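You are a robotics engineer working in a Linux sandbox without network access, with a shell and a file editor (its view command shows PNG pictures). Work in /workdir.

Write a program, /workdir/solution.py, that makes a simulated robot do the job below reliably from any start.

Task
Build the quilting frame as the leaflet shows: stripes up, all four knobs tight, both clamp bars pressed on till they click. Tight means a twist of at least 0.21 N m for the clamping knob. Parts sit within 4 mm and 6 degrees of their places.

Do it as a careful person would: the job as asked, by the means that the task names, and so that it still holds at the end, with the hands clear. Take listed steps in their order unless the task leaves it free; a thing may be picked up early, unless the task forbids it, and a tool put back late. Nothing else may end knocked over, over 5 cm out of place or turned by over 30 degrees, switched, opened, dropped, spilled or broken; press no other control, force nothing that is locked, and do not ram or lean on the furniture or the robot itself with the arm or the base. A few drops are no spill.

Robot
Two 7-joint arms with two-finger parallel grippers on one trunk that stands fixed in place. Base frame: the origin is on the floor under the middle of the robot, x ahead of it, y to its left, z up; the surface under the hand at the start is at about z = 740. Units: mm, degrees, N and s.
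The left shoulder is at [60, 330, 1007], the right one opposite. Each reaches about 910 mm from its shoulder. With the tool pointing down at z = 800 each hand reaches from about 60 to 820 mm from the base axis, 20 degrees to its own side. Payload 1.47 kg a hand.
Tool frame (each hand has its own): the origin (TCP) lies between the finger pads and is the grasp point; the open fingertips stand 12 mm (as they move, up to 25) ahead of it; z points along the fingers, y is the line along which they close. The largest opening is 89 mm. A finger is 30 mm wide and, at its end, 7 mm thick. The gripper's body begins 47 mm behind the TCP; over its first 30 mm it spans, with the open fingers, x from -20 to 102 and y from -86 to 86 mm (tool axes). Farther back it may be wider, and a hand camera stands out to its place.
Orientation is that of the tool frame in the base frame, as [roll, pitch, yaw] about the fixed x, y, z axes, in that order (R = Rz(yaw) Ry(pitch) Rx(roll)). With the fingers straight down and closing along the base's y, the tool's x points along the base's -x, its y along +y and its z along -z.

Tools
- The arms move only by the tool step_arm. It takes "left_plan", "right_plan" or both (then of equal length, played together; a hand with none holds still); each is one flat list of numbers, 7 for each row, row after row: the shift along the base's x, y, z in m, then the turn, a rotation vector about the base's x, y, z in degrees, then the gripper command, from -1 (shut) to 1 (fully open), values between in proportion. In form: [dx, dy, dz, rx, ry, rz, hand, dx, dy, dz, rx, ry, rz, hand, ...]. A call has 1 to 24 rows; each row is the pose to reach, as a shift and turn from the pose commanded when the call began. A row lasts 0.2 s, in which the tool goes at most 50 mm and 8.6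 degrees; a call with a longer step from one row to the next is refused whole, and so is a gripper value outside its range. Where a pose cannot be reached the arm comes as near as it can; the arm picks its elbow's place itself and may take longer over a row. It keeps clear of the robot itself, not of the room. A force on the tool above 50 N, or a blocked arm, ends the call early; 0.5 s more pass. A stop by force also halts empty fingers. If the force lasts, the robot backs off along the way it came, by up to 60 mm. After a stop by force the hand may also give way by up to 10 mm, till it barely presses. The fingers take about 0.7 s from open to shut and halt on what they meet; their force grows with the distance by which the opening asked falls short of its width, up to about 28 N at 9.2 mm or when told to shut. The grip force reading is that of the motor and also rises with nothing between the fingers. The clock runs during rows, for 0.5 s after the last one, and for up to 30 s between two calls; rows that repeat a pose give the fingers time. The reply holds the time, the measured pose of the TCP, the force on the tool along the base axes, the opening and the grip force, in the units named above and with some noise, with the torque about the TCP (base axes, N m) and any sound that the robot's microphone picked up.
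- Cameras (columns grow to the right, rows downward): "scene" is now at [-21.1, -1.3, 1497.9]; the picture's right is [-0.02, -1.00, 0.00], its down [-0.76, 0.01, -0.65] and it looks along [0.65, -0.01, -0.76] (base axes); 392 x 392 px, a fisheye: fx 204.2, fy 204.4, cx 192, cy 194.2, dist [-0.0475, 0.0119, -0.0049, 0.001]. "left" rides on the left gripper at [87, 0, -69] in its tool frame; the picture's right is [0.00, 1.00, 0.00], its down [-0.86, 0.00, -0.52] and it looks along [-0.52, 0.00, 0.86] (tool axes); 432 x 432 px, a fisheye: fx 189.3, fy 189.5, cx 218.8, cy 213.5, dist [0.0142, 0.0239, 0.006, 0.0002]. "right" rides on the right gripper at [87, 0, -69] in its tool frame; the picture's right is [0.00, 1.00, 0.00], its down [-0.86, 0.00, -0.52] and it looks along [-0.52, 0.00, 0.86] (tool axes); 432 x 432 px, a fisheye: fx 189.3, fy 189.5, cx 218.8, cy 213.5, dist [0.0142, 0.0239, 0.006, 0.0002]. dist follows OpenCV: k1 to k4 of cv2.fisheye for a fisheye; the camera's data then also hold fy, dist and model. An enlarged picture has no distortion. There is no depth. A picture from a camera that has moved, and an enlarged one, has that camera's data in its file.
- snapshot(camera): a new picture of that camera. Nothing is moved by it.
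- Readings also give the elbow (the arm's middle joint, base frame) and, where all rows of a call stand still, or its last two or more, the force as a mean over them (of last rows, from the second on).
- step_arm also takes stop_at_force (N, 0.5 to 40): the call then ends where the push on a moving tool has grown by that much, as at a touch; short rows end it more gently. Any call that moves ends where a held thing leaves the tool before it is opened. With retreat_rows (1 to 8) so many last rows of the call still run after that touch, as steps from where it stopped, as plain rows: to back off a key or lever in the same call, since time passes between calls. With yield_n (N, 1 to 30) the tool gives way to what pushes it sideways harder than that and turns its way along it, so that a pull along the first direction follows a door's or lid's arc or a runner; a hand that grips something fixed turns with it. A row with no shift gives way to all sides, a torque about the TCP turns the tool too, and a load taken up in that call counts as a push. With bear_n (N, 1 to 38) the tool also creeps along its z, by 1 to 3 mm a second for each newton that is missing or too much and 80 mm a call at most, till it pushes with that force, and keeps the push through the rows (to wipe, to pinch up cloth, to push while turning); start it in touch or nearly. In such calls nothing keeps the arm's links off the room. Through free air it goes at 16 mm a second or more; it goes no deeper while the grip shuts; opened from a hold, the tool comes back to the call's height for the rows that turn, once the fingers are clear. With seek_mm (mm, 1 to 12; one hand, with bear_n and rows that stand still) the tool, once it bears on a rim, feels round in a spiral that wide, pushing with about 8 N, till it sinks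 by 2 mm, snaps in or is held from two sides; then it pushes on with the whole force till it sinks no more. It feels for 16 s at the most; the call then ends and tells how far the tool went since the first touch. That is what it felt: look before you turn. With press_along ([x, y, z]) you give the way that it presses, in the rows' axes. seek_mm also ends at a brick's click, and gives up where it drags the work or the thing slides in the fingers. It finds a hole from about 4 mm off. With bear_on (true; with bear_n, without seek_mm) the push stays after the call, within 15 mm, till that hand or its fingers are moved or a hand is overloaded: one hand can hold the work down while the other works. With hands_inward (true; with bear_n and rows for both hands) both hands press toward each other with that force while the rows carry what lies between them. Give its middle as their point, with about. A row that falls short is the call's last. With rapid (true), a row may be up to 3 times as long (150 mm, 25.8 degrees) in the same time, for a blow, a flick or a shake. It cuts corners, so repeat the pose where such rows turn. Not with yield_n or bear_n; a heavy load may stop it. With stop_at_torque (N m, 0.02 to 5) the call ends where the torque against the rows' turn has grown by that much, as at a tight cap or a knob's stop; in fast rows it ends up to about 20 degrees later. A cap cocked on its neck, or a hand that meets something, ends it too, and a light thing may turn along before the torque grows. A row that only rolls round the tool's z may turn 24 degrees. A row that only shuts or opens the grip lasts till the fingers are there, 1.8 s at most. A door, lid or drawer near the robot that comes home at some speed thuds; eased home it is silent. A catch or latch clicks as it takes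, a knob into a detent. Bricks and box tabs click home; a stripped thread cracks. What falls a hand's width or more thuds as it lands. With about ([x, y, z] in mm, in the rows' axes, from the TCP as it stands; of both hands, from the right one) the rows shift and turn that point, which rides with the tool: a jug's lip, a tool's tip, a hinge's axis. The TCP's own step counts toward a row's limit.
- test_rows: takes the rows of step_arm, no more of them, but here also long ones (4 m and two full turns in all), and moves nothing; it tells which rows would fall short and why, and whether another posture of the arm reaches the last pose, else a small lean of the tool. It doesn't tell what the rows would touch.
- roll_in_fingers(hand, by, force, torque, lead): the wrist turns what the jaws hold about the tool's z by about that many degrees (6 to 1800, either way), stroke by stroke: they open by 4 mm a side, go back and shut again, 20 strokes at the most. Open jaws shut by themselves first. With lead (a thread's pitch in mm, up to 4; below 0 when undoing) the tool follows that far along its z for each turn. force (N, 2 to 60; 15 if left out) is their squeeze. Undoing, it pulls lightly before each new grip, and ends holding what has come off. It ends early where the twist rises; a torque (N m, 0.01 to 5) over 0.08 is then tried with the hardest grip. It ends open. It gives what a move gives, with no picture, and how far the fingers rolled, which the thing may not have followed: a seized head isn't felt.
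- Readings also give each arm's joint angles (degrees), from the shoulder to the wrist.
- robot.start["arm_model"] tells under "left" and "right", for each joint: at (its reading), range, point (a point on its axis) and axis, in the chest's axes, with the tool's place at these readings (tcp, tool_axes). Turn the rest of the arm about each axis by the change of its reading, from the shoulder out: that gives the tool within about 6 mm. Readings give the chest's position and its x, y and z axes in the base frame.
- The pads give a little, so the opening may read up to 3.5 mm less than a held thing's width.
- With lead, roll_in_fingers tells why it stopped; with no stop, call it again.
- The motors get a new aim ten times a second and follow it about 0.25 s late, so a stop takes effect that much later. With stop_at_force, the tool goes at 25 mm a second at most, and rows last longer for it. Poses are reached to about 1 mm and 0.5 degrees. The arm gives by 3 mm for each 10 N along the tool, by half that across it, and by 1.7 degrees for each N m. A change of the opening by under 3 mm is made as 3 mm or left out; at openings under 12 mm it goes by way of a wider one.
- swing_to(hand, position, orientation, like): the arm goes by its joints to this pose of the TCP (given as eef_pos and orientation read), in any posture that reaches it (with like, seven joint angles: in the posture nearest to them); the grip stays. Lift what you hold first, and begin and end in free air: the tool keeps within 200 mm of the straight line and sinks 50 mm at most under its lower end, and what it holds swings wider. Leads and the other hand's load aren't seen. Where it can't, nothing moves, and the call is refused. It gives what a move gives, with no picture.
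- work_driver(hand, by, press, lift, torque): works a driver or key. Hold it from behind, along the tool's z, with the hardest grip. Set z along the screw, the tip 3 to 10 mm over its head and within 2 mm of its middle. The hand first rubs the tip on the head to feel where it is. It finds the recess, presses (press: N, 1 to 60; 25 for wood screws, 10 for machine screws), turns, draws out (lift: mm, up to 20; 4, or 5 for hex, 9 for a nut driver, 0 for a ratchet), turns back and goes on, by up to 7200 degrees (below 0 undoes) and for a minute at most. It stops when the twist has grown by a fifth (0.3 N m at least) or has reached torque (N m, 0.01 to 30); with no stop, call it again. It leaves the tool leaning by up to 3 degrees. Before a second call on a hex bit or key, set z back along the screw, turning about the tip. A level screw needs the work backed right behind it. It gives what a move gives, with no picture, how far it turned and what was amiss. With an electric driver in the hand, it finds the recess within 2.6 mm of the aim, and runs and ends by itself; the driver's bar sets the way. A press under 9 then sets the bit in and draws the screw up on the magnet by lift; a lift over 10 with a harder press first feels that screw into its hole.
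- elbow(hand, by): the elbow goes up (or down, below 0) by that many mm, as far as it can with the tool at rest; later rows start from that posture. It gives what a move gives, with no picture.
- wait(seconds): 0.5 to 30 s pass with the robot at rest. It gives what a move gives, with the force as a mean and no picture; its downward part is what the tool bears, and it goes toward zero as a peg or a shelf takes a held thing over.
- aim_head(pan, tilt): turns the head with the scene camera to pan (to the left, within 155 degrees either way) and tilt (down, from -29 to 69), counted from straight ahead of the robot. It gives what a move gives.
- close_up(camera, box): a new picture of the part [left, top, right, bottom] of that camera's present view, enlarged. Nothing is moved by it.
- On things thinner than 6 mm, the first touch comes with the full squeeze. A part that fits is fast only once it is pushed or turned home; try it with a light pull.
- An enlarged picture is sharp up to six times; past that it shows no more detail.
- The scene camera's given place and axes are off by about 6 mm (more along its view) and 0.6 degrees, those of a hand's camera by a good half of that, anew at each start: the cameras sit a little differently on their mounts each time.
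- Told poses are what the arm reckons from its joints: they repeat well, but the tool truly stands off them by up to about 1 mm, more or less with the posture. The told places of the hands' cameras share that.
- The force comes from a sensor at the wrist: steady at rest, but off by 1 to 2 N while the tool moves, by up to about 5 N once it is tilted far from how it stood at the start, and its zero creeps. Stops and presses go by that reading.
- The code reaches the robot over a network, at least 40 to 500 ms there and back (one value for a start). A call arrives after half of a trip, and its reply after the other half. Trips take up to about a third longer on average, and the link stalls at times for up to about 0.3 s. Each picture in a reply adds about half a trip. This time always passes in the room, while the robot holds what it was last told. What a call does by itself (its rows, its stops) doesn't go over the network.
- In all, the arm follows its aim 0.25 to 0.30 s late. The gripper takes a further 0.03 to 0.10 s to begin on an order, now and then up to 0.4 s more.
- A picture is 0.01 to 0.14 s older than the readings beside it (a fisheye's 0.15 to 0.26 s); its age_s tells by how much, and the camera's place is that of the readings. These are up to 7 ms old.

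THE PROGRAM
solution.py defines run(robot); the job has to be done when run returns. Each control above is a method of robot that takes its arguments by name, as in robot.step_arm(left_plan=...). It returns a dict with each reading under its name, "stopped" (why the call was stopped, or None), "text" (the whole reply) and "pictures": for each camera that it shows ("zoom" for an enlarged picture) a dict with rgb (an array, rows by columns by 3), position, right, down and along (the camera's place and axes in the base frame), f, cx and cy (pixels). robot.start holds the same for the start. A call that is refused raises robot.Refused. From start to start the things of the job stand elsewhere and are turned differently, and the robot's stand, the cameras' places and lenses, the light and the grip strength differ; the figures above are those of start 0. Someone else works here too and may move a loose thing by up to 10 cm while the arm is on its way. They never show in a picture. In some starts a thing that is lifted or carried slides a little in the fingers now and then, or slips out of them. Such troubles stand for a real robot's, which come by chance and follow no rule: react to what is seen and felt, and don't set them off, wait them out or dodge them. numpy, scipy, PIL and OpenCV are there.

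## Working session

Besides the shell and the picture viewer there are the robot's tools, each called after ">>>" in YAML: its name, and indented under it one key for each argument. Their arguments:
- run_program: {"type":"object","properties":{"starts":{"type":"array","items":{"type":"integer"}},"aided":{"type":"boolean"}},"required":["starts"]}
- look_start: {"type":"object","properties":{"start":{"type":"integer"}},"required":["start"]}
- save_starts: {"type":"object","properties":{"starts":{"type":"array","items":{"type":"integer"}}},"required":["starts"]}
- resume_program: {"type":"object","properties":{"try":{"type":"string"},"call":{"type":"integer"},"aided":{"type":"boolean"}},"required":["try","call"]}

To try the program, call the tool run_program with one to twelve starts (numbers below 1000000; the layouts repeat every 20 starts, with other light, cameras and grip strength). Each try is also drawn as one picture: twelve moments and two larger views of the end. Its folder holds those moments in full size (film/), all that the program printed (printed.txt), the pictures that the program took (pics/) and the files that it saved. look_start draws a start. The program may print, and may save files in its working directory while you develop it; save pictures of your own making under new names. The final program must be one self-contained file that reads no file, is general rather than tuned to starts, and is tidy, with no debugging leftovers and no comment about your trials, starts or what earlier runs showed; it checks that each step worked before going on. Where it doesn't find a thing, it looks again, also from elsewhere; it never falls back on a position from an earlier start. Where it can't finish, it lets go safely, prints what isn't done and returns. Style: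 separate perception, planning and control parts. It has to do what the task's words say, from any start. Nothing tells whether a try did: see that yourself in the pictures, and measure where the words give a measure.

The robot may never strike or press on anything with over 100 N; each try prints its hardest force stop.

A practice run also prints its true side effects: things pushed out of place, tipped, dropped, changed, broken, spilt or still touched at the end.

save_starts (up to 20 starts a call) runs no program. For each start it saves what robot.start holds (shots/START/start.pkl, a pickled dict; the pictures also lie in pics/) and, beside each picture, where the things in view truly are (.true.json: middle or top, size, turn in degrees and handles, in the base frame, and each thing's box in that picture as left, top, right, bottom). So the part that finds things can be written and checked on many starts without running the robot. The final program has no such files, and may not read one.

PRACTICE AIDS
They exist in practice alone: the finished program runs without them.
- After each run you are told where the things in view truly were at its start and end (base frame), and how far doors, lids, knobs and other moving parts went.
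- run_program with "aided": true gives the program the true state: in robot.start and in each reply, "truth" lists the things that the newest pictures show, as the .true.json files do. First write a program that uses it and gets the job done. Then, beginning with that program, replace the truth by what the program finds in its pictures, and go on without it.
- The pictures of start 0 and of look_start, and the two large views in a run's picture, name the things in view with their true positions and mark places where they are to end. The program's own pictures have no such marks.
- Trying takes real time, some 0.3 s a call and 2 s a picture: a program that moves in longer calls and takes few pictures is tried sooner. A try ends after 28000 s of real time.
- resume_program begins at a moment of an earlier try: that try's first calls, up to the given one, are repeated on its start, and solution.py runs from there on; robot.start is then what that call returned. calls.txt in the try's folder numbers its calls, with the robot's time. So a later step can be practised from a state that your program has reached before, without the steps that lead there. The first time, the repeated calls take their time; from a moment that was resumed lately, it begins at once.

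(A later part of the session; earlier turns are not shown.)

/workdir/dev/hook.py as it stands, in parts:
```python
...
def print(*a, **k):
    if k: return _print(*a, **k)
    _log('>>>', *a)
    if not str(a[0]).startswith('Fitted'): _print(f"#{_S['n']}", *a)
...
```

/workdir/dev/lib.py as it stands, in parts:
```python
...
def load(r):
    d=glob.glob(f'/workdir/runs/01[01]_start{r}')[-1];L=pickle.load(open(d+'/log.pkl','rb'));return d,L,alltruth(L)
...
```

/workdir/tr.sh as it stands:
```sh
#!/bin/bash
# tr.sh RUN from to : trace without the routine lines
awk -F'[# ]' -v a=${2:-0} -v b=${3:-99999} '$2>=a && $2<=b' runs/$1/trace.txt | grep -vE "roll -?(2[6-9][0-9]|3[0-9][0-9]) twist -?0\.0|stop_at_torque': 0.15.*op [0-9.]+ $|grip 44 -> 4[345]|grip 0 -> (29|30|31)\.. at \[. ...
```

>>> run_program:
  starts: [8,13,19,1,2,6,10,11,12,15,16,5]
  aided: true

```text
start 8: the program ran to its end; ended at 1376 s after 869 calls; force stops 0; side effects: none; picture: runs/019_start8/film.png
truly, at the start (base frame, mm): frame base middle [527.0, -23.0, 759.0], turned -90.0 degrees; frame leg middle [586.0, 168.0, 802.0], turned -90.0 degrees; frame leg middle [588.0, -212.0, 802.0], turned -90.0 degrees; frame leg middle [511.0, 167.0, 802.0], turned -90.0 degrees; frame leg middle [513.0, -213.0, 802.0], turned -90.0 degrees; short rail middle [521.0, 227.0, 754.0], turned 0.0 degrees; striped long rail middle [481.0, 287.0, 754.0], turned 0.0 degrees; short rail middle [524.0, -273.0, 754.0], turned 0.0 degrees; striped long rail middle [484.0, -333.0, 754.0], turned 0.0 degrees; clamping knob middle [332.0, -249.0, 756.0], turned -26.0 degrees; clamping knob middle [376.0, -120.0, 756.0], turned -34.0 degrees; clamping knob middle [385.0, 89.0, 756.0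], turned -130.0 degrees; clamping knob middle [418.0, -202.0, 756.0], turned -79.0 degrees; clamp bar middle [561.0, 392.0, 754.0], turned 156.0 degrees; clamp bar middle [456.0, -470.0, 750.0], turned 165.0 degrees; bar rest middle [501.0, 352.0, 755.0], turned -90.0 degrees
truly, at the end (base frame, mm): frame base middle [529.0, -23.0, 759.0], turned -89.0 degrees; frame leg middle [600.0, 93.0, 808.0], turned -91.0 degrees; frame leg middle [602.0, -137.0, 808.0], turned -91.0 degrees; frame leg middle [456.0, 91.0, 808.0], turned -90.0 degrees; frame leg middle [458.0, -138.0, 808.0], turned -91.0 degrees; short rail middle [527.0, 92.0, 835.0], turned 1.0 degrees; striped long rail middle [456.0, -23.0, 847.0], turned -90.0 degrees; short rail middle [530.0, -138.0, 835.0], turned 0.0 degrees; striped long rail middle [600.0, -22.0, 847.0], turned 90.0 degrees; clamping knob middle [602.0, -137.0, 861.0], turned 101.0 degrees; clamping knob middle [458.0, -138.0, 861.0], turned -67.0 degrees; clamping knob middle [456.0, 91.0, 861.0], turned 50.0 degrees; clamping knob middle [600.0, 93.0, 861.0], turned 113.0 degrees; clamp bar middle [456.0, -23.0, 855.0], turned 90.0 degrees; clamp bar middle [600.0, -22.0, 855.0], turned -90.0 degrees; bar rest middle [501.0, 352.0, 755.0], turned -90.0 degrees
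#869 The quilting frame is built.

start 13: the program ran to its end; ended at 1158 s after 773 calls; force stops 0; side effects: none; picture: runs/019_start13/film.png
truly, at the start (base frame, mm): frame base middle [423.0, -163.0, 759.0], turned -89.0 degrees; frame leg middle [480.0, 28.0, 802.0], turned -89.0 degrees; frame leg middle [486.0, -352.0, 802.0], turned -89.0 degrees; frame leg middle [405.0, 27.0, 802.0], turned -89.0 degrees; frame leg middle [411.0, -353.0, 802.0], turned -89.0 degrees; short rail middle [456.0, 95.0, 754.0], turned -5.0 degrees; striped long rail middle [262.0, 183.0, 754.0], turned 91.0 degrees; short rail middle [315.0, -415.0, 754.0], turned -5.0 degrees; striped long rail middle [383.0, -473.0, 754.0], turned 1.0 degrees; clamping knob middle [299.0, -208.0, 756.0], turned -7.0 degrees; clamping knob middle [211.0, -21.0, 753.0], turned -93.0 degrees; clamping knob middle [214.0, -274.0, 753.0], turned -87.0 degrees; clamping knob middle [266.0, -131.0, 756.0], turned 86.0 degrees; clamp bar middle [500.0, 225.0, 758.0], turned -174.0 degrees; clamp bar middle [478.0, -577.0, 754.0], turned -135.0 degrees; bar rest middle [392.0, 212.0, 755.0], turned -89.0 degrees
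truly, at the end (base frame, mm): frame base middle [423.0, -162.0, 759.0], turned -89.0 degrees; frame leg middle [493.0, -46.0, 808.0], turned -90.0 degrees; frame leg middle [497.0, -276.0, 808.0], turned -90.0 degrees; frame leg middle [349.0, -48.0, 808.0], turned -89.0 degrees; frame leg middle [353.0, -279.0, 808.0], turned -89.0 degrees; short rail middle [422.0, -47.0, 835.0], turned 1.0 degrees; striped long rail middle [352.0, -164.0, 847.0], turned 91.0 degrees; short rail middle [425.0, -277.0, 835.0], turned 1.0 degrees; striped long rail middle [496.0, -161.0, 847.0], turned 91.0 degrees; clamping knob middle [497.0, -276.0, 861.0], turned 40.0 degrees; clamping knob middle [349.0, -48.0, 861.0], turned 84.0 degrees; clamping knob middle [214.0, -274.0, 753.0], turned -87.0 degrees; clamping knob middle [494.0, -46.0, 861.0], turned -7.0 degrees; clamp bar middle [500.0, 225.0, 758.0], turned -174.0 degrees; clamp bar middle [478.0, -577.0, 754.0], turned -135.0 degrees; bar rest middle [404.0, -538.0, 755.0], turned -89.0 degrees
#429 Setback: the hand can't get above a knob.
#445 Setback: the right hand can't get at a knob.
#628 Setback: the hand can't get above a knob.
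#644 Setback: the right hand can't get at a knob.
#656 Setback: the hand can't get above a knob.
#672 Setback: the right hand can't get at a knob.
#685 Setback: the hand can't get above a knob.
#705 Setback: the right hand can't get at a knob.
#718 Setback: the hand can't get above a knob.
#735 Setback: the right hand can't get at a knob.
#746 Setback: the hand can't get above a knob.
#766 Setback: the right hand can't get at a knob.
#773 Not done: 1 x knob, 2 x clamp bar

start 19: the program ran to its end; ended at 1226 s after 805 calls; force stops 0; side effects: none; picture: runs/019_start19/film.png
truly, at the start (base frame, mm): frame base middle [473.0, -128.0, 759.0], turned -90.0 degrees; frame leg middle [533.0, 62.0, 802.0], turned -90.0 degrees; frame leg middle [533.0, -318.0, 802.0], turned -90.0 degrees; frame leg middle [458.0, 62.0, 802.0], turned -90.0 degrees; frame leg middle [458.0, -318.0, 802.0], turned -90.0 degrees; short rail middle [527.0, 131.0, 754.0], turned -8.0 degrees; striped long rail middle [428.0, 182.0, 754.0], turned 0.0 degrees; short rail middle [468.0, -378.0, 754.0], turned 0.0 degrees; striped long rail middle [428.0, -438.0, 754.0], turned 0.0 degrees; clamping knob middle [265.0, -82.0, 753.0], turned 144.0 degrees; clamping knob middle [326.0, -350.0, 756.0], turned 118.0 degrees; clamping knob middle [264.0, -212.0, 752.0], turned -58.0 degrees; clamping knob middle [341.0, -104.0, 756.0], turned -44.0 degrees; clamp bar middle [522.0, 262.0, 764.0], turned -18.0 degrees; clamp bar middle [388.0, -547.0, 759.0], turned 123.0 degrees; bar rest middle [448.0, 247.0, 755.0], turned -90.0 degrees
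truly, at the end (base frame, mm): frame base middle [473.0, -128.0, 759.0], turned -90.0 degrees; frame leg middle [545.0, -13.0, 808.0], turned -91.0 degrees; frame leg middle [545.0, -243.0, 808.0], turned -91.0 degrees; frame leg middle [401.0, -13.0, 808.0], turned -91.0 degrees; frame leg middle [401.0, -243.0, 808.0], turned -92.0 degrees; short rail middle [473.0, -13.0, 835.0], turned 0.0 degrees; striped long rail middle [401.0, -127.0, 847.0], turned -90.0 degrees; short rail middle [472.0, -243.0, 835.0], turned -1.0 degrees; striped long rail middle [544.0, -128.0, 847.0], turned 90.0 degrees; clamping knob middle [401.0, -13.0, 861.0], turned -41.0 degrees; clamping knob middle [545.0, -243.0, 861.0], turned -119.0 degrees; clamping knob middle [401.0, -243.0, 861.0], turned 114.0 degrees; clamping knob middle [545.0, -13.0, 861.0], turned 5.0 degrees; clamp bar middle [401.0, -127.0, 855.0], turned -90.0 degrees; clamp bar middle [544.0, -128.0, 855.0], turned -90.0 degrees; bar rest middle [449.0, -503.0, 755.0], turned -90.0 degrees
#805 The quilting frame is built.

start 1: the program ran to its end; ended at 1121 s after 668 calls; force stops 0; side effects: none; picture: runs/019_start1/film.png
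truly, at the start (base frame, mm): frame base middle [437.0, -65.0, 759.0], turned 87.0 degrees; frame leg middle [484.0, 104.0, 802.0], turned -91.0 degrees; frame leg middle [477.0, -276.0, 802.0], turned -91.0 degrees; frame leg middle [409.0, 105.0, 802.0], turned -91.0 degrees; frame leg middle [402.0, -274.0, 802.0], turned -91.0 degrees; short rail middle [420.0, 165.0, 754.0], turned -1.0 degrees; striped long rail middle [382.0, 226.0, 754.0], turned -1.0 degrees; short rail middle [411.0, -335.0, 754.0], turned -1.0 degrees; striped long rail middle [370.0, -394.0, 754.0], turned -1.0 degrees; clamping knob middle [275.0, -210.0, 756.0], turned 72.0 degrees; clamping knob middle [345.0, -263.0, 756.0], turned 126.0 degrees; clamping knob middle [231.0, 48.0, 756.0], turned 28.0 degrees; clamping knob middle [221.0, -151.0, 756.0], turned 59.0 degrees; clamp bar middle [463.0, 307.0, 763.0], turned -12.0 degrees; clamp bar middle [438.0, -490.0, 756.0], turned -24.0 degrees; bar rest middle [403.0, 291.0, 755.0], turned -91.0 degrees
truly, at the end (base frame, mm): frame base middle [437.0, -66.0, 759.0], turned 87.0 degrees; frame leg middle [514.0, 46.0, 808.0], turned -93.0 degrees; frame leg middle [504.0, -184.0, 808.0], turned -94.0 degrees; frame leg middle [370.0, 53.0, 808.0], turned -94.0 degrees; frame leg middle [360.0, -177.0, 808.0], turned -94.0 degrees; short rail middle [442.0, 49.0, 835.0], turned -3.0 degrees; striped long rail middle [365.0, -61.0, 847.0], turned -93.0 degrees; short rail middle [432.0, -180.0, 835.0], turned -3.0 degrees; striped long rail middle [508.0, -68.0, 847.0], turned 88.0 degrees; clamping knob middle [360.0, -177.0, 861.0], turned 157.0 degrees; clamping knob middle [504.0, -184.0, 861.0], turned -52.0 degrees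; clamping knob middle [370.0, 53.0, 861.0], turned 167.0 degrees; clamping knob middle [221.0, -151.0, 756.0], turned 59.0 degrees; clamp bar middle [463.0, 307.0, 763.0], turned -12.0 degrees; clamp bar middle [438.0, -490.0, 756.0], turned -24.0 degrees; red project board middle [376.0, -84.0, 744.0], turned -91.0 degrees
#572 Setback: the left arm has no way up.
#580 Setback: the left arm has no way up.
#588 Setback: the left arm has no way up.
#596 Setback: the left arm has no way up.
#604 Setback: the left arm has no way up.
#612 Setback: the left arm has no way up.
#620 Setback: the left arm has no way up.
#628 Setback: the left arm has no way up.
#636 Setback: the left arm has no way up.
#644 Setback: the left arm has no way up.
#652 Setback: the left arm has no way up.
#660 Setback: the left arm has no way up.
#668 The left arm is not parked: the left arm has no way up.
#668 Not done: 1 x knob, 2 x clamp bar

start 2: the program ran to its end; ended at 1039 s after 734 calls; force stops 0; side effects: none; picture: runs/019_start2/film.png
truly, at the start (base frame, mm): frame base middle [570.0, -126.0, 759.0], turned -90.0 degrees; frame leg middle [631.0, 64.0, 802.0], turned -90.0 degrees; frame leg middle [628.0, -316.0, 802.0], turned -90.0 degrees; frame leg middle [556.0, 64.0, 802.0], turned -90.0 degrees; frame leg middle [553.0, -316.0, 802.0], turned -90.0 degrees; short rail middle [566.0, 124.0, 754.0], turned 0.0 degrees; striped long rail middle [527.0, 184.0, 754.0], turned 0.0 degrees; short rail middle [563.0, -376.0, 754.0], turned 0.0 degrees; striped long rail middle [522.0, -436.0, 754.0], turned 0.0 degrees; clamping knob middle [429.0, -136.0, 756.0], turned 176.0 degrees; clamping knob middle [413.0, -28.0, 756.0], turned 11.0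 degrees; clamping knob middle [409.0, 47.0, 756.0], turned -16.0 degrees; clamping knob middle [376.0, -299.0, 756.0], turned 42.0 degrees; clamp bar middle [593.0, 272.0, 760.0], turned 151.0 degrees; clamp bar middle [489.0, -506.0, 764.0], turned 11.0 degrees; red project board middle [525.0, -126.0, 744.0], turned -90.0 degrees
truly, at the end (base frame, mm): frame base middle [571.0, -125.0, 759.0], turned -90.0 degrees; frame leg middle [644.0, -10.0, 808.0], turned -91.0 degrees; frame leg middle [642.0, -240.0, 808.0], turned -91.0 degrees; frame leg middle [500.0, -10.0, 808.0], turned -91.0 degrees; frame leg middle [499.0, -240.0, 808.0], turned -91.0 degrees; short rail middle [572.0, -10.0, 835.0], turned 0.0 degrees; striped long rail middle [499.0, -125.0, 847.0], turned -90.0 degrees; short rail middle [571.0, -241.0, 835.0], turned 0.0 degrees; striped long rail middle [643.0, -125.0, 847.0], turned 90.0 degrees; clamping knob middle [642.0, -240.0, 861.0], turned -161.0 degrees; clamping knob middle [644.0, -10.0, 861.0], turned -17.0 degrees; clamping knob middle [500.0, -10.0, 861.0], turned 150.0 degrees; clamping knob middle [499.0, -240.0, 861.0], turned -178.0 degrees; clamp bar middle [499.0, -125.0, 855.0], turned 90.0 degrees; clamp bar middle [643.0, -125.0, 855.0], turned 90.0 degrees; bar rest middle [542.0, -501.0, 755.0], turned -90.0 degrees
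#734 The quilting frame is built.

start 6: the program ran to its end; ended at 1184 s after 819 calls; force stops 0; side effects: none; picture: runs/019_start6/film.png
truly, at the start (base frame, mm): frame base middle [475.0, 24.0, 759.0], turned -90.0 degrees; frame leg middle [536.0, 213.0, 802.0], turned -90.0 degrees; frame leg middle [534.0, -167.0, 802.0], turned -90.0 degrees; frame leg middle [461.0, 214.0, 802.0], turned -90.0 degrees; frame leg middle [459.0, -166.0, 802.0], turned -90.0 degrees; short rail middle [461.0, 302.0, 754.0], turned -18.0 degrees; striped long rail middle [269.0, 206.0, 751.0], turned -90.0 degrees; short rail middle [469.0, -226.0, 754.0], turned 0.0 degrees; striped long rail middle [429.0, -286.0, 754.0], turned 0.0 degrees; clamping knob middle [339.0, 113.0, 756.0], turned -115.0 degrees; clamping knob middle [320.0, 207.0, 756.0], turned -21.0 degrees; clamping knob middle [324.0, 54.0, 756.0], turned -173.0 degrees; clamping knob middle [288.0, -75.0, 756.0], turned 47.0 degrees; clamp bar middle [346.0, 402.0, 762.0], turned -157.0 degrees; clamp bar middle [394.0, -388.0, 756.0], turned 26.0 degrees; red project board middle [430.0, 24.0, 744.0], turned -90.0 degrees
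truly, at the end (base frame, mm): frame base middle [476.0, 25.0, 759.0], turned -91.0 degrees; frame leg middle [549.0, 139.0, 808.0], turned -92.0 degrees; frame leg middle [546.0, -91.0, 808.0], turned -92.0 degrees; frame leg middle [405.0, 140.0, 808.0], turned -92.0 degrees; frame leg middle [402.0, -89.0, 808.0], turned -91.0 degrees; short rail middle [477.0, 139.0, 835.0], turned 0.0 degrees; striped long rail middle [404.0, 25.0, 847.0], turned -91.0 degrees; short rail middle [475.0, -91.0, 835.0], turned -1.0 degrees; striped long rail middle [547.0, 24.0, 847.0], turned 89.0 degrees; clamping knob middle [549.0, 139.0, 861.0], turned 89.0 degrees; clamping knob middle [405.0, 140.0, 861.0], turned 74.0 degrees; clamping knob middle [546.0, -91.0, 861.0], turned -153.0 degrees; clamping knob middle [402.0, -89.0, 861.0], turned 158.0 degrees; clamp bar middle [404.0, 25.0, 855.0], turned 89.0 degrees; clamp bar middle [547.0, 24.0, 855.0], turned 89.0 degrees; bar rest middle [448.0, -351.0, 755.0], turned -90.0 degrees
#286 Setback: the long rail can't be made out in the fingers.
#819 The quilting frame is built.

start 10: the program ran to its end; ended at 1260 s after 947 calls; force stops 0; side effects: none; picture: runs/019_start10/film.png
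truly, at the start (base frame, mm): frame base middle [563.0, -45.0, 759.0], turned -90.0 degrees; frame leg middle [622.0, 145.0, 802.0], turned -90.0 degrees; frame leg middle [624.0, -235.0, 802.0], turned -90.0 degrees; frame leg middle [547.0, 145.0, 802.0], turned -90.0 degrees; frame leg middle [549.0, -235.0, 802.0], turned -90.0 degrees; short rail middle [557.0, 205.0, 754.0], turned 0.0 degrees; striped long rail middle [591.0, 258.0, 754.0], turned 2.0 degrees; short rail middle [545.0, -297.0, 754.0], turned -177.0 degrees; striped long rail middle [520.0, -355.0, 754.0], turned 0.0 degrees; clamping knob middle [375.0, -70.0, 756.0], turned 31.0 degrees; clamping knob middle [385.0, -305.0, 756.0], turned 111.0 degrees; clamping knob middle [446.0, -220.0, 756.0], turned -21.0 degrees; clamping knob middle [364.0, 39.0, 756.0], turned 60.0 degrees; clamp bar middle [524.0, 312.0, 764.0], turned 177.0 degrees; clamp bar middle [445.0, -436.0, 762.0], turned 13.0 degrees; bar rest middle [535.0, 330.0, 755.0], turned -90.0 degrees
truly, at the end (base frame, mm): frame base middle [564.0, -44.0, 759.0], turned -91.0 degrees; frame leg middle [637.0, 70.0, 808.0], turned -92.0 degrees; frame leg middle [634.0, -159.0, 808.0], turned -92.0 degrees; frame leg middle [493.0, 72.0, 808.0], turned -92.0 degrees; frame leg middle [491.0, -158.0, 808.0], turned -91.0 degrees; short rail middle [564.0, 71.0, 835.0], turned -1.0 degrees; striped long rail middle [491.0, -42.0, 847.0], turned -91.0 degrees; short rail middle [562.0, -159.0, 835.0], turned 179.0 degrees; striped long rail middle [635.0, -45.0, 847.0], turned 90.0 degrees; clamping knob middle [637.0, 70.0, 861.0], turned 172.0 degrees; clamping knob middle [491.0, -158.0, 861.0], turned -109.0 degrees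; clamping knob middle [634.0, -160.0, 861.0], turned 108.0 degrees; clamping knob middle [493.0, 72.0, 861.0], turned -168.0 degrees; clamp bar middle [491.0, -42.0, 855.0], turned 89.0 degrees; clamp bar middle [635.0, -45.0, 855.0], turned 90.0 degrees; bar rest middle [535.0, 330.0, 755.0], turned -90.0 degrees
#117 Setback: the fingertips did not meet the leg.
#947 The quilting frame is built.

start 11: the program ran to its end; ended at 1451 s after 1030 calls; force stops 0; side effects: none; picture: runs/019_start11/film.png
truly, at the start (base frame, mm): frame base middle [415.0, -82.0, 759.0], turned -88.0 degrees; frame leg middle [468.0, 110.0, 802.0], turned -88.0 degrees; frame leg middle [482.0, -270.0, 802.0], turned -88.0 degrees; frame leg middle [393.0, 107.0, 802.0], turned -88.0 degrees; frame leg middle [407.0, -273.0, 802.0], turned -88.0 degrees; short rail middle [401.0, 167.0, 754.0], turned 2.0 degrees; striped long rail middle [358.0, 226.0, 754.0], turned 2.0 degrees; short rail middle [419.0, -332.0, 754.0], turned 2.0 degrees; striped long rail middle [382.0, -394.0, 754.0], turned 2.0 degrees; clamping knob middle [275.0, -2.0, 756.0], turned -70.0 degrees; clamping knob middle [241.0, 121.0, 756.0], turned -42.0 degrees; clamping knob middle [217.0, -128.0, 756.0], turned 33.0 degrees; clamping knob middle [240.0, -208.0, 756.0], turned 142.0 degrees; clamp bar middle [483.0, 297.0, 758.0], turned -11.0 degrees; clamp bar middle [463.0, -494.0, 756.0], turned 134.0 degrees; bar rest middle [376.0, 292.0, 755.0], turned -88.0 degrees
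truly, at the end (base frame, mm): frame base middle [416.0, -84.0, 759.0], turned -89.0 degrees; frame leg middle [485.0, 32.0, 808.0], turned -90.0 degrees; frame leg middle [490.0, -198.0, 808.0], turned -89.0 degrees; frame leg middle [341.0, 29.0, 808.0], turned 180.0 degrees; frame leg middle [346.0, -201.0, 808.0], turned -90.0 degrees; short rail middle [413.0, 30.0, 835.0], turned 1.0 degrees; striped long rail middle [343.0, -85.0, 847.0], turned -89.0 degrees; short rail middle [418.0, -200.0, 835.0], turned 0.0 degrees; striped long rail middle [487.0, -84.0, 847.0], turned 91.0 degrees; clamping knob middle [490.0, -198.0, 861.0], turned 165.0 degrees; clamping knob middle [341.0, 29.0, 861.0], turned 60.0 degrees; clamping knob middle [485.0, 32.0, 861.0], turned -164.0 degrees; clamping knob middle [347.0, -201.0, 861.0], turned -86.0 degrees; clamp bar middle [487.0, -84.0, 855.0], turned -89.0 degrees; clamp bar middle [343.0, -85.0, 855.0], turned -89.0 degrees; bar rest middle [376.0, 291.0, 755.0], turned -88.0 degrees
#79 Setback: the fingertips did not meet the leg.
#208 Setback: the short rail has left the fingers.
#589 Setback: the fingers did not close on the knob.
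#609 Setback: the knob can't be made out in the fingers.
#1030 The quilting frame is built.

start 12: the program ran to its end; ended at 1370 s after 721 calls; force stops 0; side effects: none; picture: runs/019_start12/film.png
truly, at the start (base frame, mm): frame base middle [505.0, -19.0, 759.0], turned -89.0 degrees; frame leg middle [563.0, 172.0, 802.0], turned -89.0 degrees; frame leg middle [567.0, -208.0, 802.0], turned -89.0 degrees; frame leg middle [488.0, 171.0, 802.0], turned -89.0 degrees; frame leg middle [492.0, -209.0, 802.0], turned -89.0 degrees; short rail middle [497.0, 231.0, 754.0], turned 1.0 degrees; striped long rail middle [457.0, 291.0, 754.0], turned 1.0 degrees; short rail middle [502.0, -269.0, 754.0], turned 1.0 degrees; striped long rail middle [463.0, -329.0, 754.0], turned 1.0 degrees; clamping knob middle [350.0, 146.0, 756.0], turned -110.0 degrees; clamping knob middle [327.0, -114.0, 756.0], turned -21.0 degrees; clamping knob middle [369.0, 197.0, 756.0], turned 167.0 degrees; clamping knob middle [318.0, -285.0, 756.0], turned 178.0 degrees; clamp bar middle [422.0, 360.0, 764.0], turned -18.0 degrees; clamp bar middle [552.0, -392.0, 764.0], turned -13.0 degrees; red project board middle [460.0, -19.0, 744.0], turned -89.0 degrees
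truly, at the end (base frame, mm): frame base middle [505.0, -19.0, 759.0], turned -90.0 degrees; frame leg middle [576.0, 97.0, 808.0], turned -91.0 degrees; frame leg middle [578.0, -133.0, 808.0], turned -91.0 degrees; frame leg middle [432.0, 96.0, 808.0], turned -91.0 degrees; frame leg middle [434.0, -134.0, 808.0], turned -91.0 degrees; short rail middle [503.0, 96.0, 835.0], turned 0.0 degrees; striped long rail middle [432.0, -18.0, 847.0], turned -90.0 degrees; short rail middle [505.0, -134.0, 835.0], turned 0.0 degrees; striped long rail middle [576.0, -18.0, 847.0], turned 90.0 degrees; clamping knob middle [432.0, 96.0, 861.0], turned -25.0 degrees; clamping knob middle [434.0, -134.0, 861.0], turned 87.0 degrees; clamping knob middle [576.0, 97.0, 861.0], turned -71.0 degrees; clamping knob middle [578.0, -133.0, 861.0], turned -52.0 degrees; clamp bar middle [432.0, -18.0, 855.0], turned -90.0 degrees; clamp bar middle [576.0, -18.0, 855.0], turned 90.0 degrees; bar rest middle [476.0, 356.0, 755.0], turned -89.0 degrees
#721 The quilting frame is built.

start 15: the program ran to its end; ended at 1189 s after 798 calls; force stops 0; side effects: none; picture: runs/019_start15/film.png
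truly, at the start (base frame, mm): frame base middle [564.0, -71.0, 759.0], turned -89.0 degrees; frame leg middle [621.0, 120.0, 802.0], turned -89.0 degrees; frame leg middle [627.0, -260.0, 802.0], turned -89.0 degrees; frame leg middle [546.0, 118.0, 802.0], turned -89.0 degrees; frame leg middle [552.0, -261.0, 802.0], turned -89.0 degrees; short rail middle [555.0, 179.0, 754.0], turned 1.0 degrees; striped long rail middle [590.0, 229.0, 754.0], turned 177.0 degrees; short rail middle [563.0, -321.0, 754.0], turned 1.0 degrees; striped long rail middle [524.0, -382.0, 754.0], turned 1.0 degrees; clamping knob middle [411.0, 96.0, 756.0], turned 177.0 degrees; clamping knob middle [390.0, 150.0, 756.0], turned -49.0 degrees; clamping knob middle [412.0, -306.0, 756.0], turned 90.0 degrees; clamping knob middle [435.0, -163.0, 756.0], turned 93.0 degrees; clamp bar middle [614.0, 346.0, 757.0], turned -15.0 degrees; clamp bar middle [565.0, -480.0, 757.0], turned -147.0 degrees; bar rest middle [533.0, 303.0, 755.0], turned -89.0 degrees
truly, at the end (base frame, mm): frame base middle [564.0, -71.0, 759.0], turned -89.0 degrees; frame leg middle [634.0, 45.0, 808.0], turned -90.0 degrees; frame leg middle [638.0, -185.0, 808.0], turned -91.0 degrees; frame leg middle [490.0, 43.0, 808.0], turned -91.0 degrees; frame leg middle [494.0, -187.0, 808.0], turned -90.0 degrees; short rail middle [562.0, 44.0, 835.0], turned 1.0 degrees; striped long rail middle [492.0, -72.0, 847.0], turned 91.0 degrees; short rail middle [565.0, -186.0, 835.0], turned 1.0 degrees; striped long rail middle [635.0, -69.0, 847.0], turned 91.0 degrees; clamping knob middle [490.0, 43.0, 861.0], turned -107.0 degrees; clamping knob middle [634.0, 45.0, 861.0], turned 77.0 degrees; clamping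 knob middle [638.0, -185.0, 861.0], turned -128.0 degrees; clamping knob middle [494.0, -187.0, 861.0], turned 104.0 degrees; clamp bar middle [492.0, -72.0, 855.0], turned 91.0 degrees; clamp bar middle [635.0, -69.0, 855.0], turned -89.0 degrees; bar rest middle [533.0, 303.0, 755.0], turned -89.0 degrees
#798 The quilting frame is built.

start 16: the program ran to its end; ended at 1221 s after 783 calls; force stops 0; side effects: none; picture: runs/019_start16/film.png
truly, at the start (base frame, mm): frame base middle [558.0, -169.0, 759.0], turned -88.0 degrees; frame leg middle [612.0, 23.0, 802.0], turned -88.0 degrees; frame leg middle [624.0, -357.0, 802.0], turned -88.0 degrees; frame leg middle [537.0, 20.0, 802.0], turned -88.0 degrees; frame leg middle [550.0, -360.0, 802.0], turned -88.0 degrees; short rail middle [545.0, 81.0, 754.0], turned 2.0 degrees; striped long rail middle [503.0, 139.0, 754.0], turned 2.0 degrees; short rail middle [561.0, -419.0, 754.0], turned 2.0 degrees; striped long rail middle [523.0, -480.0, 754.0], turned 2.0 degrees; clamping knob middle [495.0, 31.0, 756.0], turned -61.0 degrees; clamping knob middle [367.0, -203.0, 756.0], turned -92.0 degrees; clamping knob middle [485.0, -375.0, 756.0], turned -92.0 degrees; clamping knob middle [372.0, -112.0, 756.0], turned 103.0 degrees; clamp bar middle [553.0, 257.0, 750.0], turned -174.0 degrees; clamp bar middle [546.0, -545.0, 764.0], turned 2.0 degrees; red project board middle [513.0, -171.0, 744.0], turned -88.0 degrees
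truly, at the end (base frame, mm): frame base middle [560.0, -169.0, 759.0], turned -89.0 degrees; frame leg middle [630.0, -51.0, 808.0], turned -90.0 degrees; frame leg middle [635.0, -282.0, 808.0], turned -90.0 degrees; frame leg middle [486.0, -56.0, 808.0], turned -90.0 degrees; frame leg middle [491.0, -285.0, 808.0], turned -90.0 degrees; short rail middle [557.0, -54.0, 835.0], turned 2.0 degrees; striped long rail middle [632.0, -167.0, 847.0], turned 92.0 degrees; short rail middle [563.0, -284.0, 835.0], turned 2.0 degrees; striped long rail middle [489.0, -171.0, 847.0], turned 91.0 degrees; clamping knob middle [630.0, -51.0, 861.0], turned 0.0 degrees; clamping knob middle [491.0, -285.0, 861.0], turned 5.0 degrees; clamping knob middle [635.0, -282.0, 861.0], turned 87.0 degrees; clamping knob middle [486.0, -56.0, 861.0], turned -160.0 degrees; clamp bar middle [632.0, -167.0, 855.0], turned 92.0 degrees; clamp bar middle [489.0, -171.0, 855.0], turned 91.0 degrees; bar rest middle [546.0, -545.0, 755.0], turned -88.0 degrees
#783 The quilting frame is built.

start 5: the program ran to its end; ended at 1363 s after 805 calls; force stops 0; side effects: none; picture: runs/019_start5/film.png
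truly, at the start (base frame, mm): frame base middle [518.0, -37.0, 759.0], turned -89.0 degrees; frame leg middle [576.0, 153.0, 802.0], turned -89.0 degrees; frame leg middle [580.0, -227.0, 802.0], turned -89.0 degrees; frame leg middle [501.0, 152.0, 802.0], turned -89.0 degrees; frame leg middle [505.0, -228.0, 802.0], turned -89.0 degrees; short rail middle [566.0, 221.0, 754.0], turned 175.0 degrees; striped long rail middle [470.0, 272.0, 754.0], turned 1.0 degrees; short rail middle [516.0, -287.0, 754.0], turned 1.0 degrees; striped long rail middle [542.0, -336.0, 754.0], turned -177.0 degrees; clamping knob middle [307.0, -117.0, 753.0], turned -69.0 degrees; clamping knob middle [376.0, -47.0, 756.0], turned 151.0 degrees; clamping knob middle [322.0, -51.0, 756.0], turned -90.0 degrees; clamping knob middle [334.0, -229.0, 756.0], turned -169.0 degrees; clamp bar middle [489.0, 370.0, 756.0], turned 161.0 degrees; clamp bar middle [501.0, -458.0, 751.0], turned 177.0 degrees; bar rest middle [489.0, 337.0, 755.0], turned -89.0 degrees
truly, at the end (base frame, mm): frame base middle [519.0, -37.0, 759.0], turned -89.0 degrees; frame leg middle [590.0, 79.0, 808.0], turned -91.0 degrees; frame leg middle [592.0, -151.0, 808.0], turned -90.0 degrees; frame leg middle [446.0, 77.0, 808.0], turned -91.0 degrees; frame leg middle [448.0, -152.0, 808.0], turned -90.0 degrees; short rail middle [517.0, 78.0, 835.0], turned -179.0 degrees; striped long rail middle [447.0, -38.0, 847.0], turned -89.0 degrees; short rail middle [521.0, -152.0, 835.0], turned 0.0 degrees; striped long rail middle [591.0, -35.0, 847.0], turned -89.0 degrees; clamping knob middle [448.0, -152.0, 861.0], turned 111.0 degrees; clamping knob middle [590.0, 79.0, 861.0], turned -2.0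 degrees; clamping knob middle [446.0, 77.0, 861.0], turned 50.0 degrees; clamping knob middle [592.0, -151.0, 861.0], turned -36.0 degrees; clamp bar middle [447.0, -38.0, 855.0], turned 91.0 degrees; clamp bar middle [591.0, -35.0, 855.0], turned 91.0 degrees; bar rest middle [489.0, 337.0, 755.0], turned -89.0 degrees
#805 The quilting frame is built.
```

```bash
cd /workdir; ./tr.sh 019_start13 420 446 250 | awk '!/test:/ || c++%4==0'; echo; ./tr.sh 019_start13 612 645 250 | awk '!/test:/ || c++%5==0'
```

```text
#420 t534 roll 4 twist 0.27 j7 128.9 
#421 t535 roll 4 twist 0.32 j7 133.0 
#422 t536 roll 4 twist 0.37 j7 137.1 
#423 t537 roll 4 twist 0.45 j7 140.5 
#426 t539 fit_frame 0.90 moved [ 0.2 1.1 -0. ] base at [ 424.3 -159.5 759. ] tilt 0.0 err [ 1.3 2.5 -0. ] tt 0 
#426 t539 rise 0.4 
#426 t539 sits True knob [-72. 115.] score 0.97 
#426 t539 confirm >>> Fitted knob 
#426 t539 next_task ===== left knob [ 213.5 -273.5 751.6] -> [ -72. -115.] 
#429 t547 swing [-35.9 -15.9 -6.1 114.7 -1.5 81.3 1.3] at [ 350. -600.3 1079.8] 
#429 t547 withdraw park 
#429 t547 >>> Setback: the hand can't get above a knob.
#430 t549 swing [ 17.3 -23.3 0.7 121.2 0.3 82.1 0. ] at [ 400.9 218. 1079.8] 
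#430 t549 withdraw way 
#435 t556 fit_frame 0.78 moved [-0.3 -3. -0.5] base at [ 424. -162.6 759. ] tilt 0.0 err [ 1. -0.6 -0. ] tt 0 
#435 t556 rise 1.1 
#435 t556 sits True long rail [72. 0.] score 0.96 
#435 t556 rise 3.3 
#435 t556 sits True knob [-72. 115.] score 0.94 
#435 t556 inspect done 
#435 t556 next_task ===== right knob [ 213.5 -273.5 751.6] -> [ -72. -115.] 
#439 t565 swing [-13.2 -35.1 -0.3 129.7 0.1 85.3 0.1] at [ 350.3 399.5 1079.9] 
#439 t565 withdraw park 
#445 t570 pin_down 0.90 knob at [ 211.2 -273.4 754.1] tilt 49.7 err [-2.8 0.6 1.1] tt 48 
#445 t570 fit_resting knob at [ 211.5 -273.6 754.6] tilt 49.6 err [-2.5 0.4 1.6] tt 48 
#445 t570 >>> Setback: the right hand can't get at a knob.
#446 t580 feel3 [284.3, -196.1, 788.8] F [-0.1, 0.1, 0.2] T [-0.03, -0.02, 0.01] op 0.0 STOP21 FORCE

#617 t873 tq0.15 [497.3, -273.6, 882.7] F [-1.4, -0.9, 0.0] T [0.08, 0.0, -0.14] op 30.0 STOP16 the torque grew by the amount asked
#617 t873 roll 320 twist -0.14 j7 102.1 
#618 t874 roll 4 twist 0.24 j7 105.1 
#619 t874 roll 4 twist 0.30 j7 109.0 
#620 t875 roll 4 twist 0.38 j7 112.9 
#621 t876 roll 4 twist 0.46 j7 117.1 
#624 t879 fit_frame 0.92 moved [ 0.8 2.5 -0.9] base at [ 424. -159.3 759. ] tilt 0.0 err [ 1. 2.7 -0. ] tt 0 
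#624 t879 rise 1.5 
#624 t879 sits True knob [ 72. -115.] score 0.93 
#624 t879 confirm >>> Fitted knob 
#624 t879 next_task ===== left knob [ 213.2 -273.5 752.9] -> [ -72. -115.] 
#628 t887 swing [-35.6 -16. -6.4 114.7 -1.8 81.3 1.4] at [ 349.6 -600.7 1080.2] 
#628 t887 withdraw park 
#628 t887 >>> Setback: the hand can't get above a knob.
#629 t889 swing [ 17.2 -23.4 0.8 121.2 0.2 82.2 -0.1] at [ 399.8 218.8 1080. ] 
#629 t889 withdraw way 
#634 t896 fit_frame 0.87 moved [ 0. -2.9 -0.3] base at [ 424.1 -162.1 759. ] tilt 0.0 err [ 1.1 -0.1 -0. ] tt 0 
#634 t896 rise 2.8 
#634 t896 sits True knob [-72. 115.] score 0.92 
#634 t896 rise -0.4 
#634 t896 sits True knob [ 72. -115.] score 0.91 
#634 t896 rise -0.6 
#634 t896 sits True knob [ 72. 115.] score 0.94 
#634 t896 inspect done 
#634 t896 next_task ===== right knob [ 213.2 -273.5 752.9] -> [ -72. -115.] 
#638 t905 swing [-13. -35.1 -0.4 129.7 -0.2 85.4 0.3] at [ 349.6 399.8 1080.2] 
#638 t905 withdraw park 
#644 t912 pin_down 0.92 knob at [ 211.7 -273.7 755.1] tilt 49.1 err [-2.3 0.3 2.1] tt 48 
#644 t912 fit_resting knob at [ 211.7 -273.7 755.2] tilt 48.8 err [-2.3 0.3 2.2] tt 48 
#644 t912 >>> Setback: the right hand can't get at a knob.
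#645 t922 feel3 [282.0, -145.6, 778.8] F [-0.3, -0.1, 0.4] T [-0.02, -0.1, 0.02] op 0.0 STOP24 FORCE
```

```bash
cd /workdir; ./tr.sh 019_start1 540 573 250 | awk '!/test:/ || c++%2==0'; python3 - <<'E'
import pickle,numpy as np
R=pickle.load(open('runs/019_start1/replies.pkl','rb'))
for i in range(545,573):
    n,kw,r=R[i]
    if isinstance(r,dict) and 'left_eef_pos' in r and n!='close_up' and n!='test_rows': print(i,n,r['left_eef_pos'],r['left_orientation'],r['left_joint angles'],'|',r['right_eef_pos'],r['right_joint angles'],r['right_elbow'])
E
```

```text
#550 t1026 tq0.15 [504.1, -183.3, 883.1] F [-0.1, 1.1, 0.1] T [0.08, 0.1, -0.29] op 29.9 STOP16 the torque grew by the amount asked
#550 t1026 roll 318 twist -0.29 j7 124.2 
#551 t1028 roll 4 twist 0.42 j7 126.5 
#552 t1029 roll 4 twist 0.45 j7 130.6 
#555 t1032 fit_frame 0.87 moved [1.1 0.3 0.5] base at [437.7 -65.9 759. ] tilt 0.0 err [ 0.7 0.1 -0. ] tt 0 
#555 t1032 rise 1.6 
#555 t1032 sits True knob [-72. 115.] score 0.96 
#555 t1032 confirm >>> Fitted knob 
#555 t1032 next_task ===== left knob [ 220.4 -150.1 750.7] -> [ -72. -115.] 
#559 t1043 swing [-36.6 -21.8 -1.1 119.9 -0.2 81.7 0. ] at [ 349.7 -555. 1080. ] 
#559 t1043 withdraw park 
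#565 t1052 pin_down 0.93 knob at [ 220.6 -151.3 757. ] tilt 1.1 err [-0.4 -0.3 1. ] tt 0 
#565 t1052 fit_resting knob at [ 220.6 -151.1 756.5] tilt 0.0 err [-0.4 -0.1 0.5] tt 0 
#566 t1052 test: left hand would fall short: row 21 (row 21: joint 7 at its end (1 is at the shoulder); short by 0.0 mm and 4.0 degrees; another posture of the arm reaches the last pose)
#568 t1052 test: left hand would fall short: row 1, 2, 3, 4, 5, 6, 7, 8, 9 (row 1: the arm would meet the other arm; short by 10.0 mm and 0.0 degrees; another posture of the arm reaches the last pose)
#570 t1052 test: left hand would fall short: row 1, 2, 3, 4, 5, 6, 7, 8, 9, 10 (row 1: the arm would meet the other arm; short by 10.0 mm and 0.0 degrees; another posture of the arm reaches the last pose)
#572 t1058 {} [170.1, -150.4, 890.4] F [-0.1, 0.1, -0.1] T [0.0, 0.01, 0.01] op 50.0 left hand out of reach, approached as far as the arm can: row 1 (row 1: the arm would meet the other arm; short by 8.0 mm and 0.0 degrees)
#572 t1058 >>> Setback: the left arm has no way up.
#573 t1059 {} [170.4, -150.2, 890.6] F [-0.3, -0.3, 0.3] T [0.04, -0.04, 0.01] op 50.0 left hand out of reach, approached as far as the arm can: row 1 (row 1: the arm would meet the other arm; short by 12.0 mm and 0.0 degrees)
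545 step_arm [350.2, 400.0, 1080.0] [-179.9, 0.2, 13.6] [-12.9, -34.8, -0.4, 129.5, -0.3, 85.6, 0.4] | [504.2, -183.7, 883.1] [20.2, 5.7, -2.0, 124.8, 0.1, 49.6, 158.8] [137.0, -303.9, 1293.1]
546 step_arm [350.2, 400.0, 1080.0] [-179.9, 0.2, 13.6] [-12.9, -34.8, -0.4, 129.5, -0.3, 85.6, 0.4] | [504.3, -183.6, 883.1] [20.2, 5.7, -1.9, 124.8, 0.1, 49.6, 158.6] [137.0, -303.9, 1293.1]
547 step_arm [350.1, 400.0, 1080.0] [-179.9, 0.2, 13.6] [-12.9, -34.8, -0.4, 129.5, -0.3, 85.6, 0.4] | [504.3, -183.6, 883.1] [20.2, 5.7, -1.9, 124.8, 0.1, 49.6, 158.6] [137.0, -303.9, 1293.1]
548 step_arm [350.1, 400.0, 1080.0] [-179.9, 0.2, 13.6] [-12.9, -34.8, -0.4, 129.5, -0.3, 85.6, 0.4] | [503.8, -184.0, 883.9] [4.3, 5.6, 14.2, 125.1, -2.0, 49.4, -158.7] [137.9, -311.0, 1294.1]
549 step_arm [350.2, 400.0, 1080.0] [-179.9, 0.2, 13.6] [-12.9, -34.8, -0.4, 129.5, -0.3, 85.6, 0.4] | [504.1, -183.3, 884.0] [4.3, 5.6, 14.2, 125.0, -2.0, 49.4, -158.4] [137.9, -311.0, 1294.1]
550 step_arm [350.2, 400.0, 1080.0] [-179.9, 0.2, 13.6] [-12.9, -34.8, -0.4, 129.5, -0.3, 85.6, 0.4] | [504.1, -183.3, 883.1] [17.3, 5.6, 1.1, 125.0, -0.2, 49.4, 124.2] [137.2, -305.1, 1293.9]
551 step_arm [350.2, 400.0, 1080.0] [-179.9, 0.2, 13.6] [-12.9, -34.8, -0.4, 129.5, -0.3, 85.6, 0.4] | [504.1, -183.4, 883.1] [17.3, 5.6, 1.0, 125.0, -0.2, 49.4, 126.5] [137.2, -305.1, 1293.9]
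552 step_arm [350.2, 400.0, 1080.0] [-179.9, 0.2, 13.6] [-12.9, -34.8, -0.4, 129.5, -0.3, 85.6, 0.4] | [504.2, -183.2, 883.1] [17.5, 5.6, 0.8, 124.9, -0.2, 49.4, 130.6] [137.0, -305.0, 1293.1]
553 step_arm [350.1, 400.0, 1080.0] [-179.9, 0.2, 13.6] [-12.9, -34.8, -0.4, 129.5, -0.3, 85.6, 0.4] | [504.2, -183.6, 883.0] [17.5, 5.6, 0.7, 125.0, -0.2, 49.4, 131.1] [137.0, -305.0, 1293.1]
554 step_arm [350.2, 400.0, 1080.0] [-179.9, 0.2, 13.6] [-12.9, -34.8, -0.4, 129.5, -0.3, 85.6, 0.4] | [503.7, -183.8, 925.5] [17.5, 2.1, 0.8, 121.7, -0.1, 56.2, 131.1] [120.1, -309.9, 1298.1]
557 step_arm [350.2, 400.0, 1080.0] [-179.9, 0.2, 13.6] [-12.9, -34.8, -0.4, 129.5, -0.3, 85.6, 0.4] | [399.7, -220.0, 1080.3] [29.8, -24.2, -9.4, 121.6, -3.9, 82.0, 3.8] [1.0, -374.1, 1295.2]
558 step_arm [350.2, 400.0, 1080.0] [-179.9, 0.2, 13.6] [-12.9, -34.8, -0.4, 129.5, -0.3, 85.6, 0.4] | [399.8, -219.9, 1080.2] [29.8, -24.1, -9.3, 121.5, -3.9, 82.0, 3.9] [1.1, -372.9, 1296.0]
559 swing_to [350.2, 399.9, 1080.0] [-179.9, 0.2, 13.6] [-12.9, -34.8, -0.4, 129.5, -0.3, 85.6, 0.4] | [349.7, -555.0, 1080.0] [-36.6, -21.8, -1.1, 119.9, -0.2, 81.7, 0.0] [11.1, -294.9, 1299.0]
561 step_arm [269.8, -150.1, 880.2] [-179.9, 0.1, -90.0] [30.3, 19.8, 39.4, 111.6, -15.6, 53.9, -12.6] | [349.9, -554.2, 1080.0] [-36.5, -21.8, -1.1, 120.0, -0.3, 81.7, 0.1] [11.1, -294.9, 1299.0]
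564 step_arm [170.2, -150.0, 880.6] [-179.8, 0.1, -90.0] [35.3, 13.9, 43.8, 119.2, -12.6, 51.4, -3.7] | [349.8, -554.2, 1080.0] [-36.5, -21.8, -1.1, 120.0, -0.3, 81.7, 0.1] [11.1, -294.9, 1299.0]
572 step_arm [170.1, -150.4, 890.4] [-179.9, 0.1, -90.0] [34.9, 12.9, 44.3, 118.5, -11.4, 52.8, -4.5] | [349.9, -554.2, 1080.0] [-36.5, -21.8, -1.1, 120.0, -0.3, 81.7, 0.1] [11.1, -294.9, 1299.0]
```

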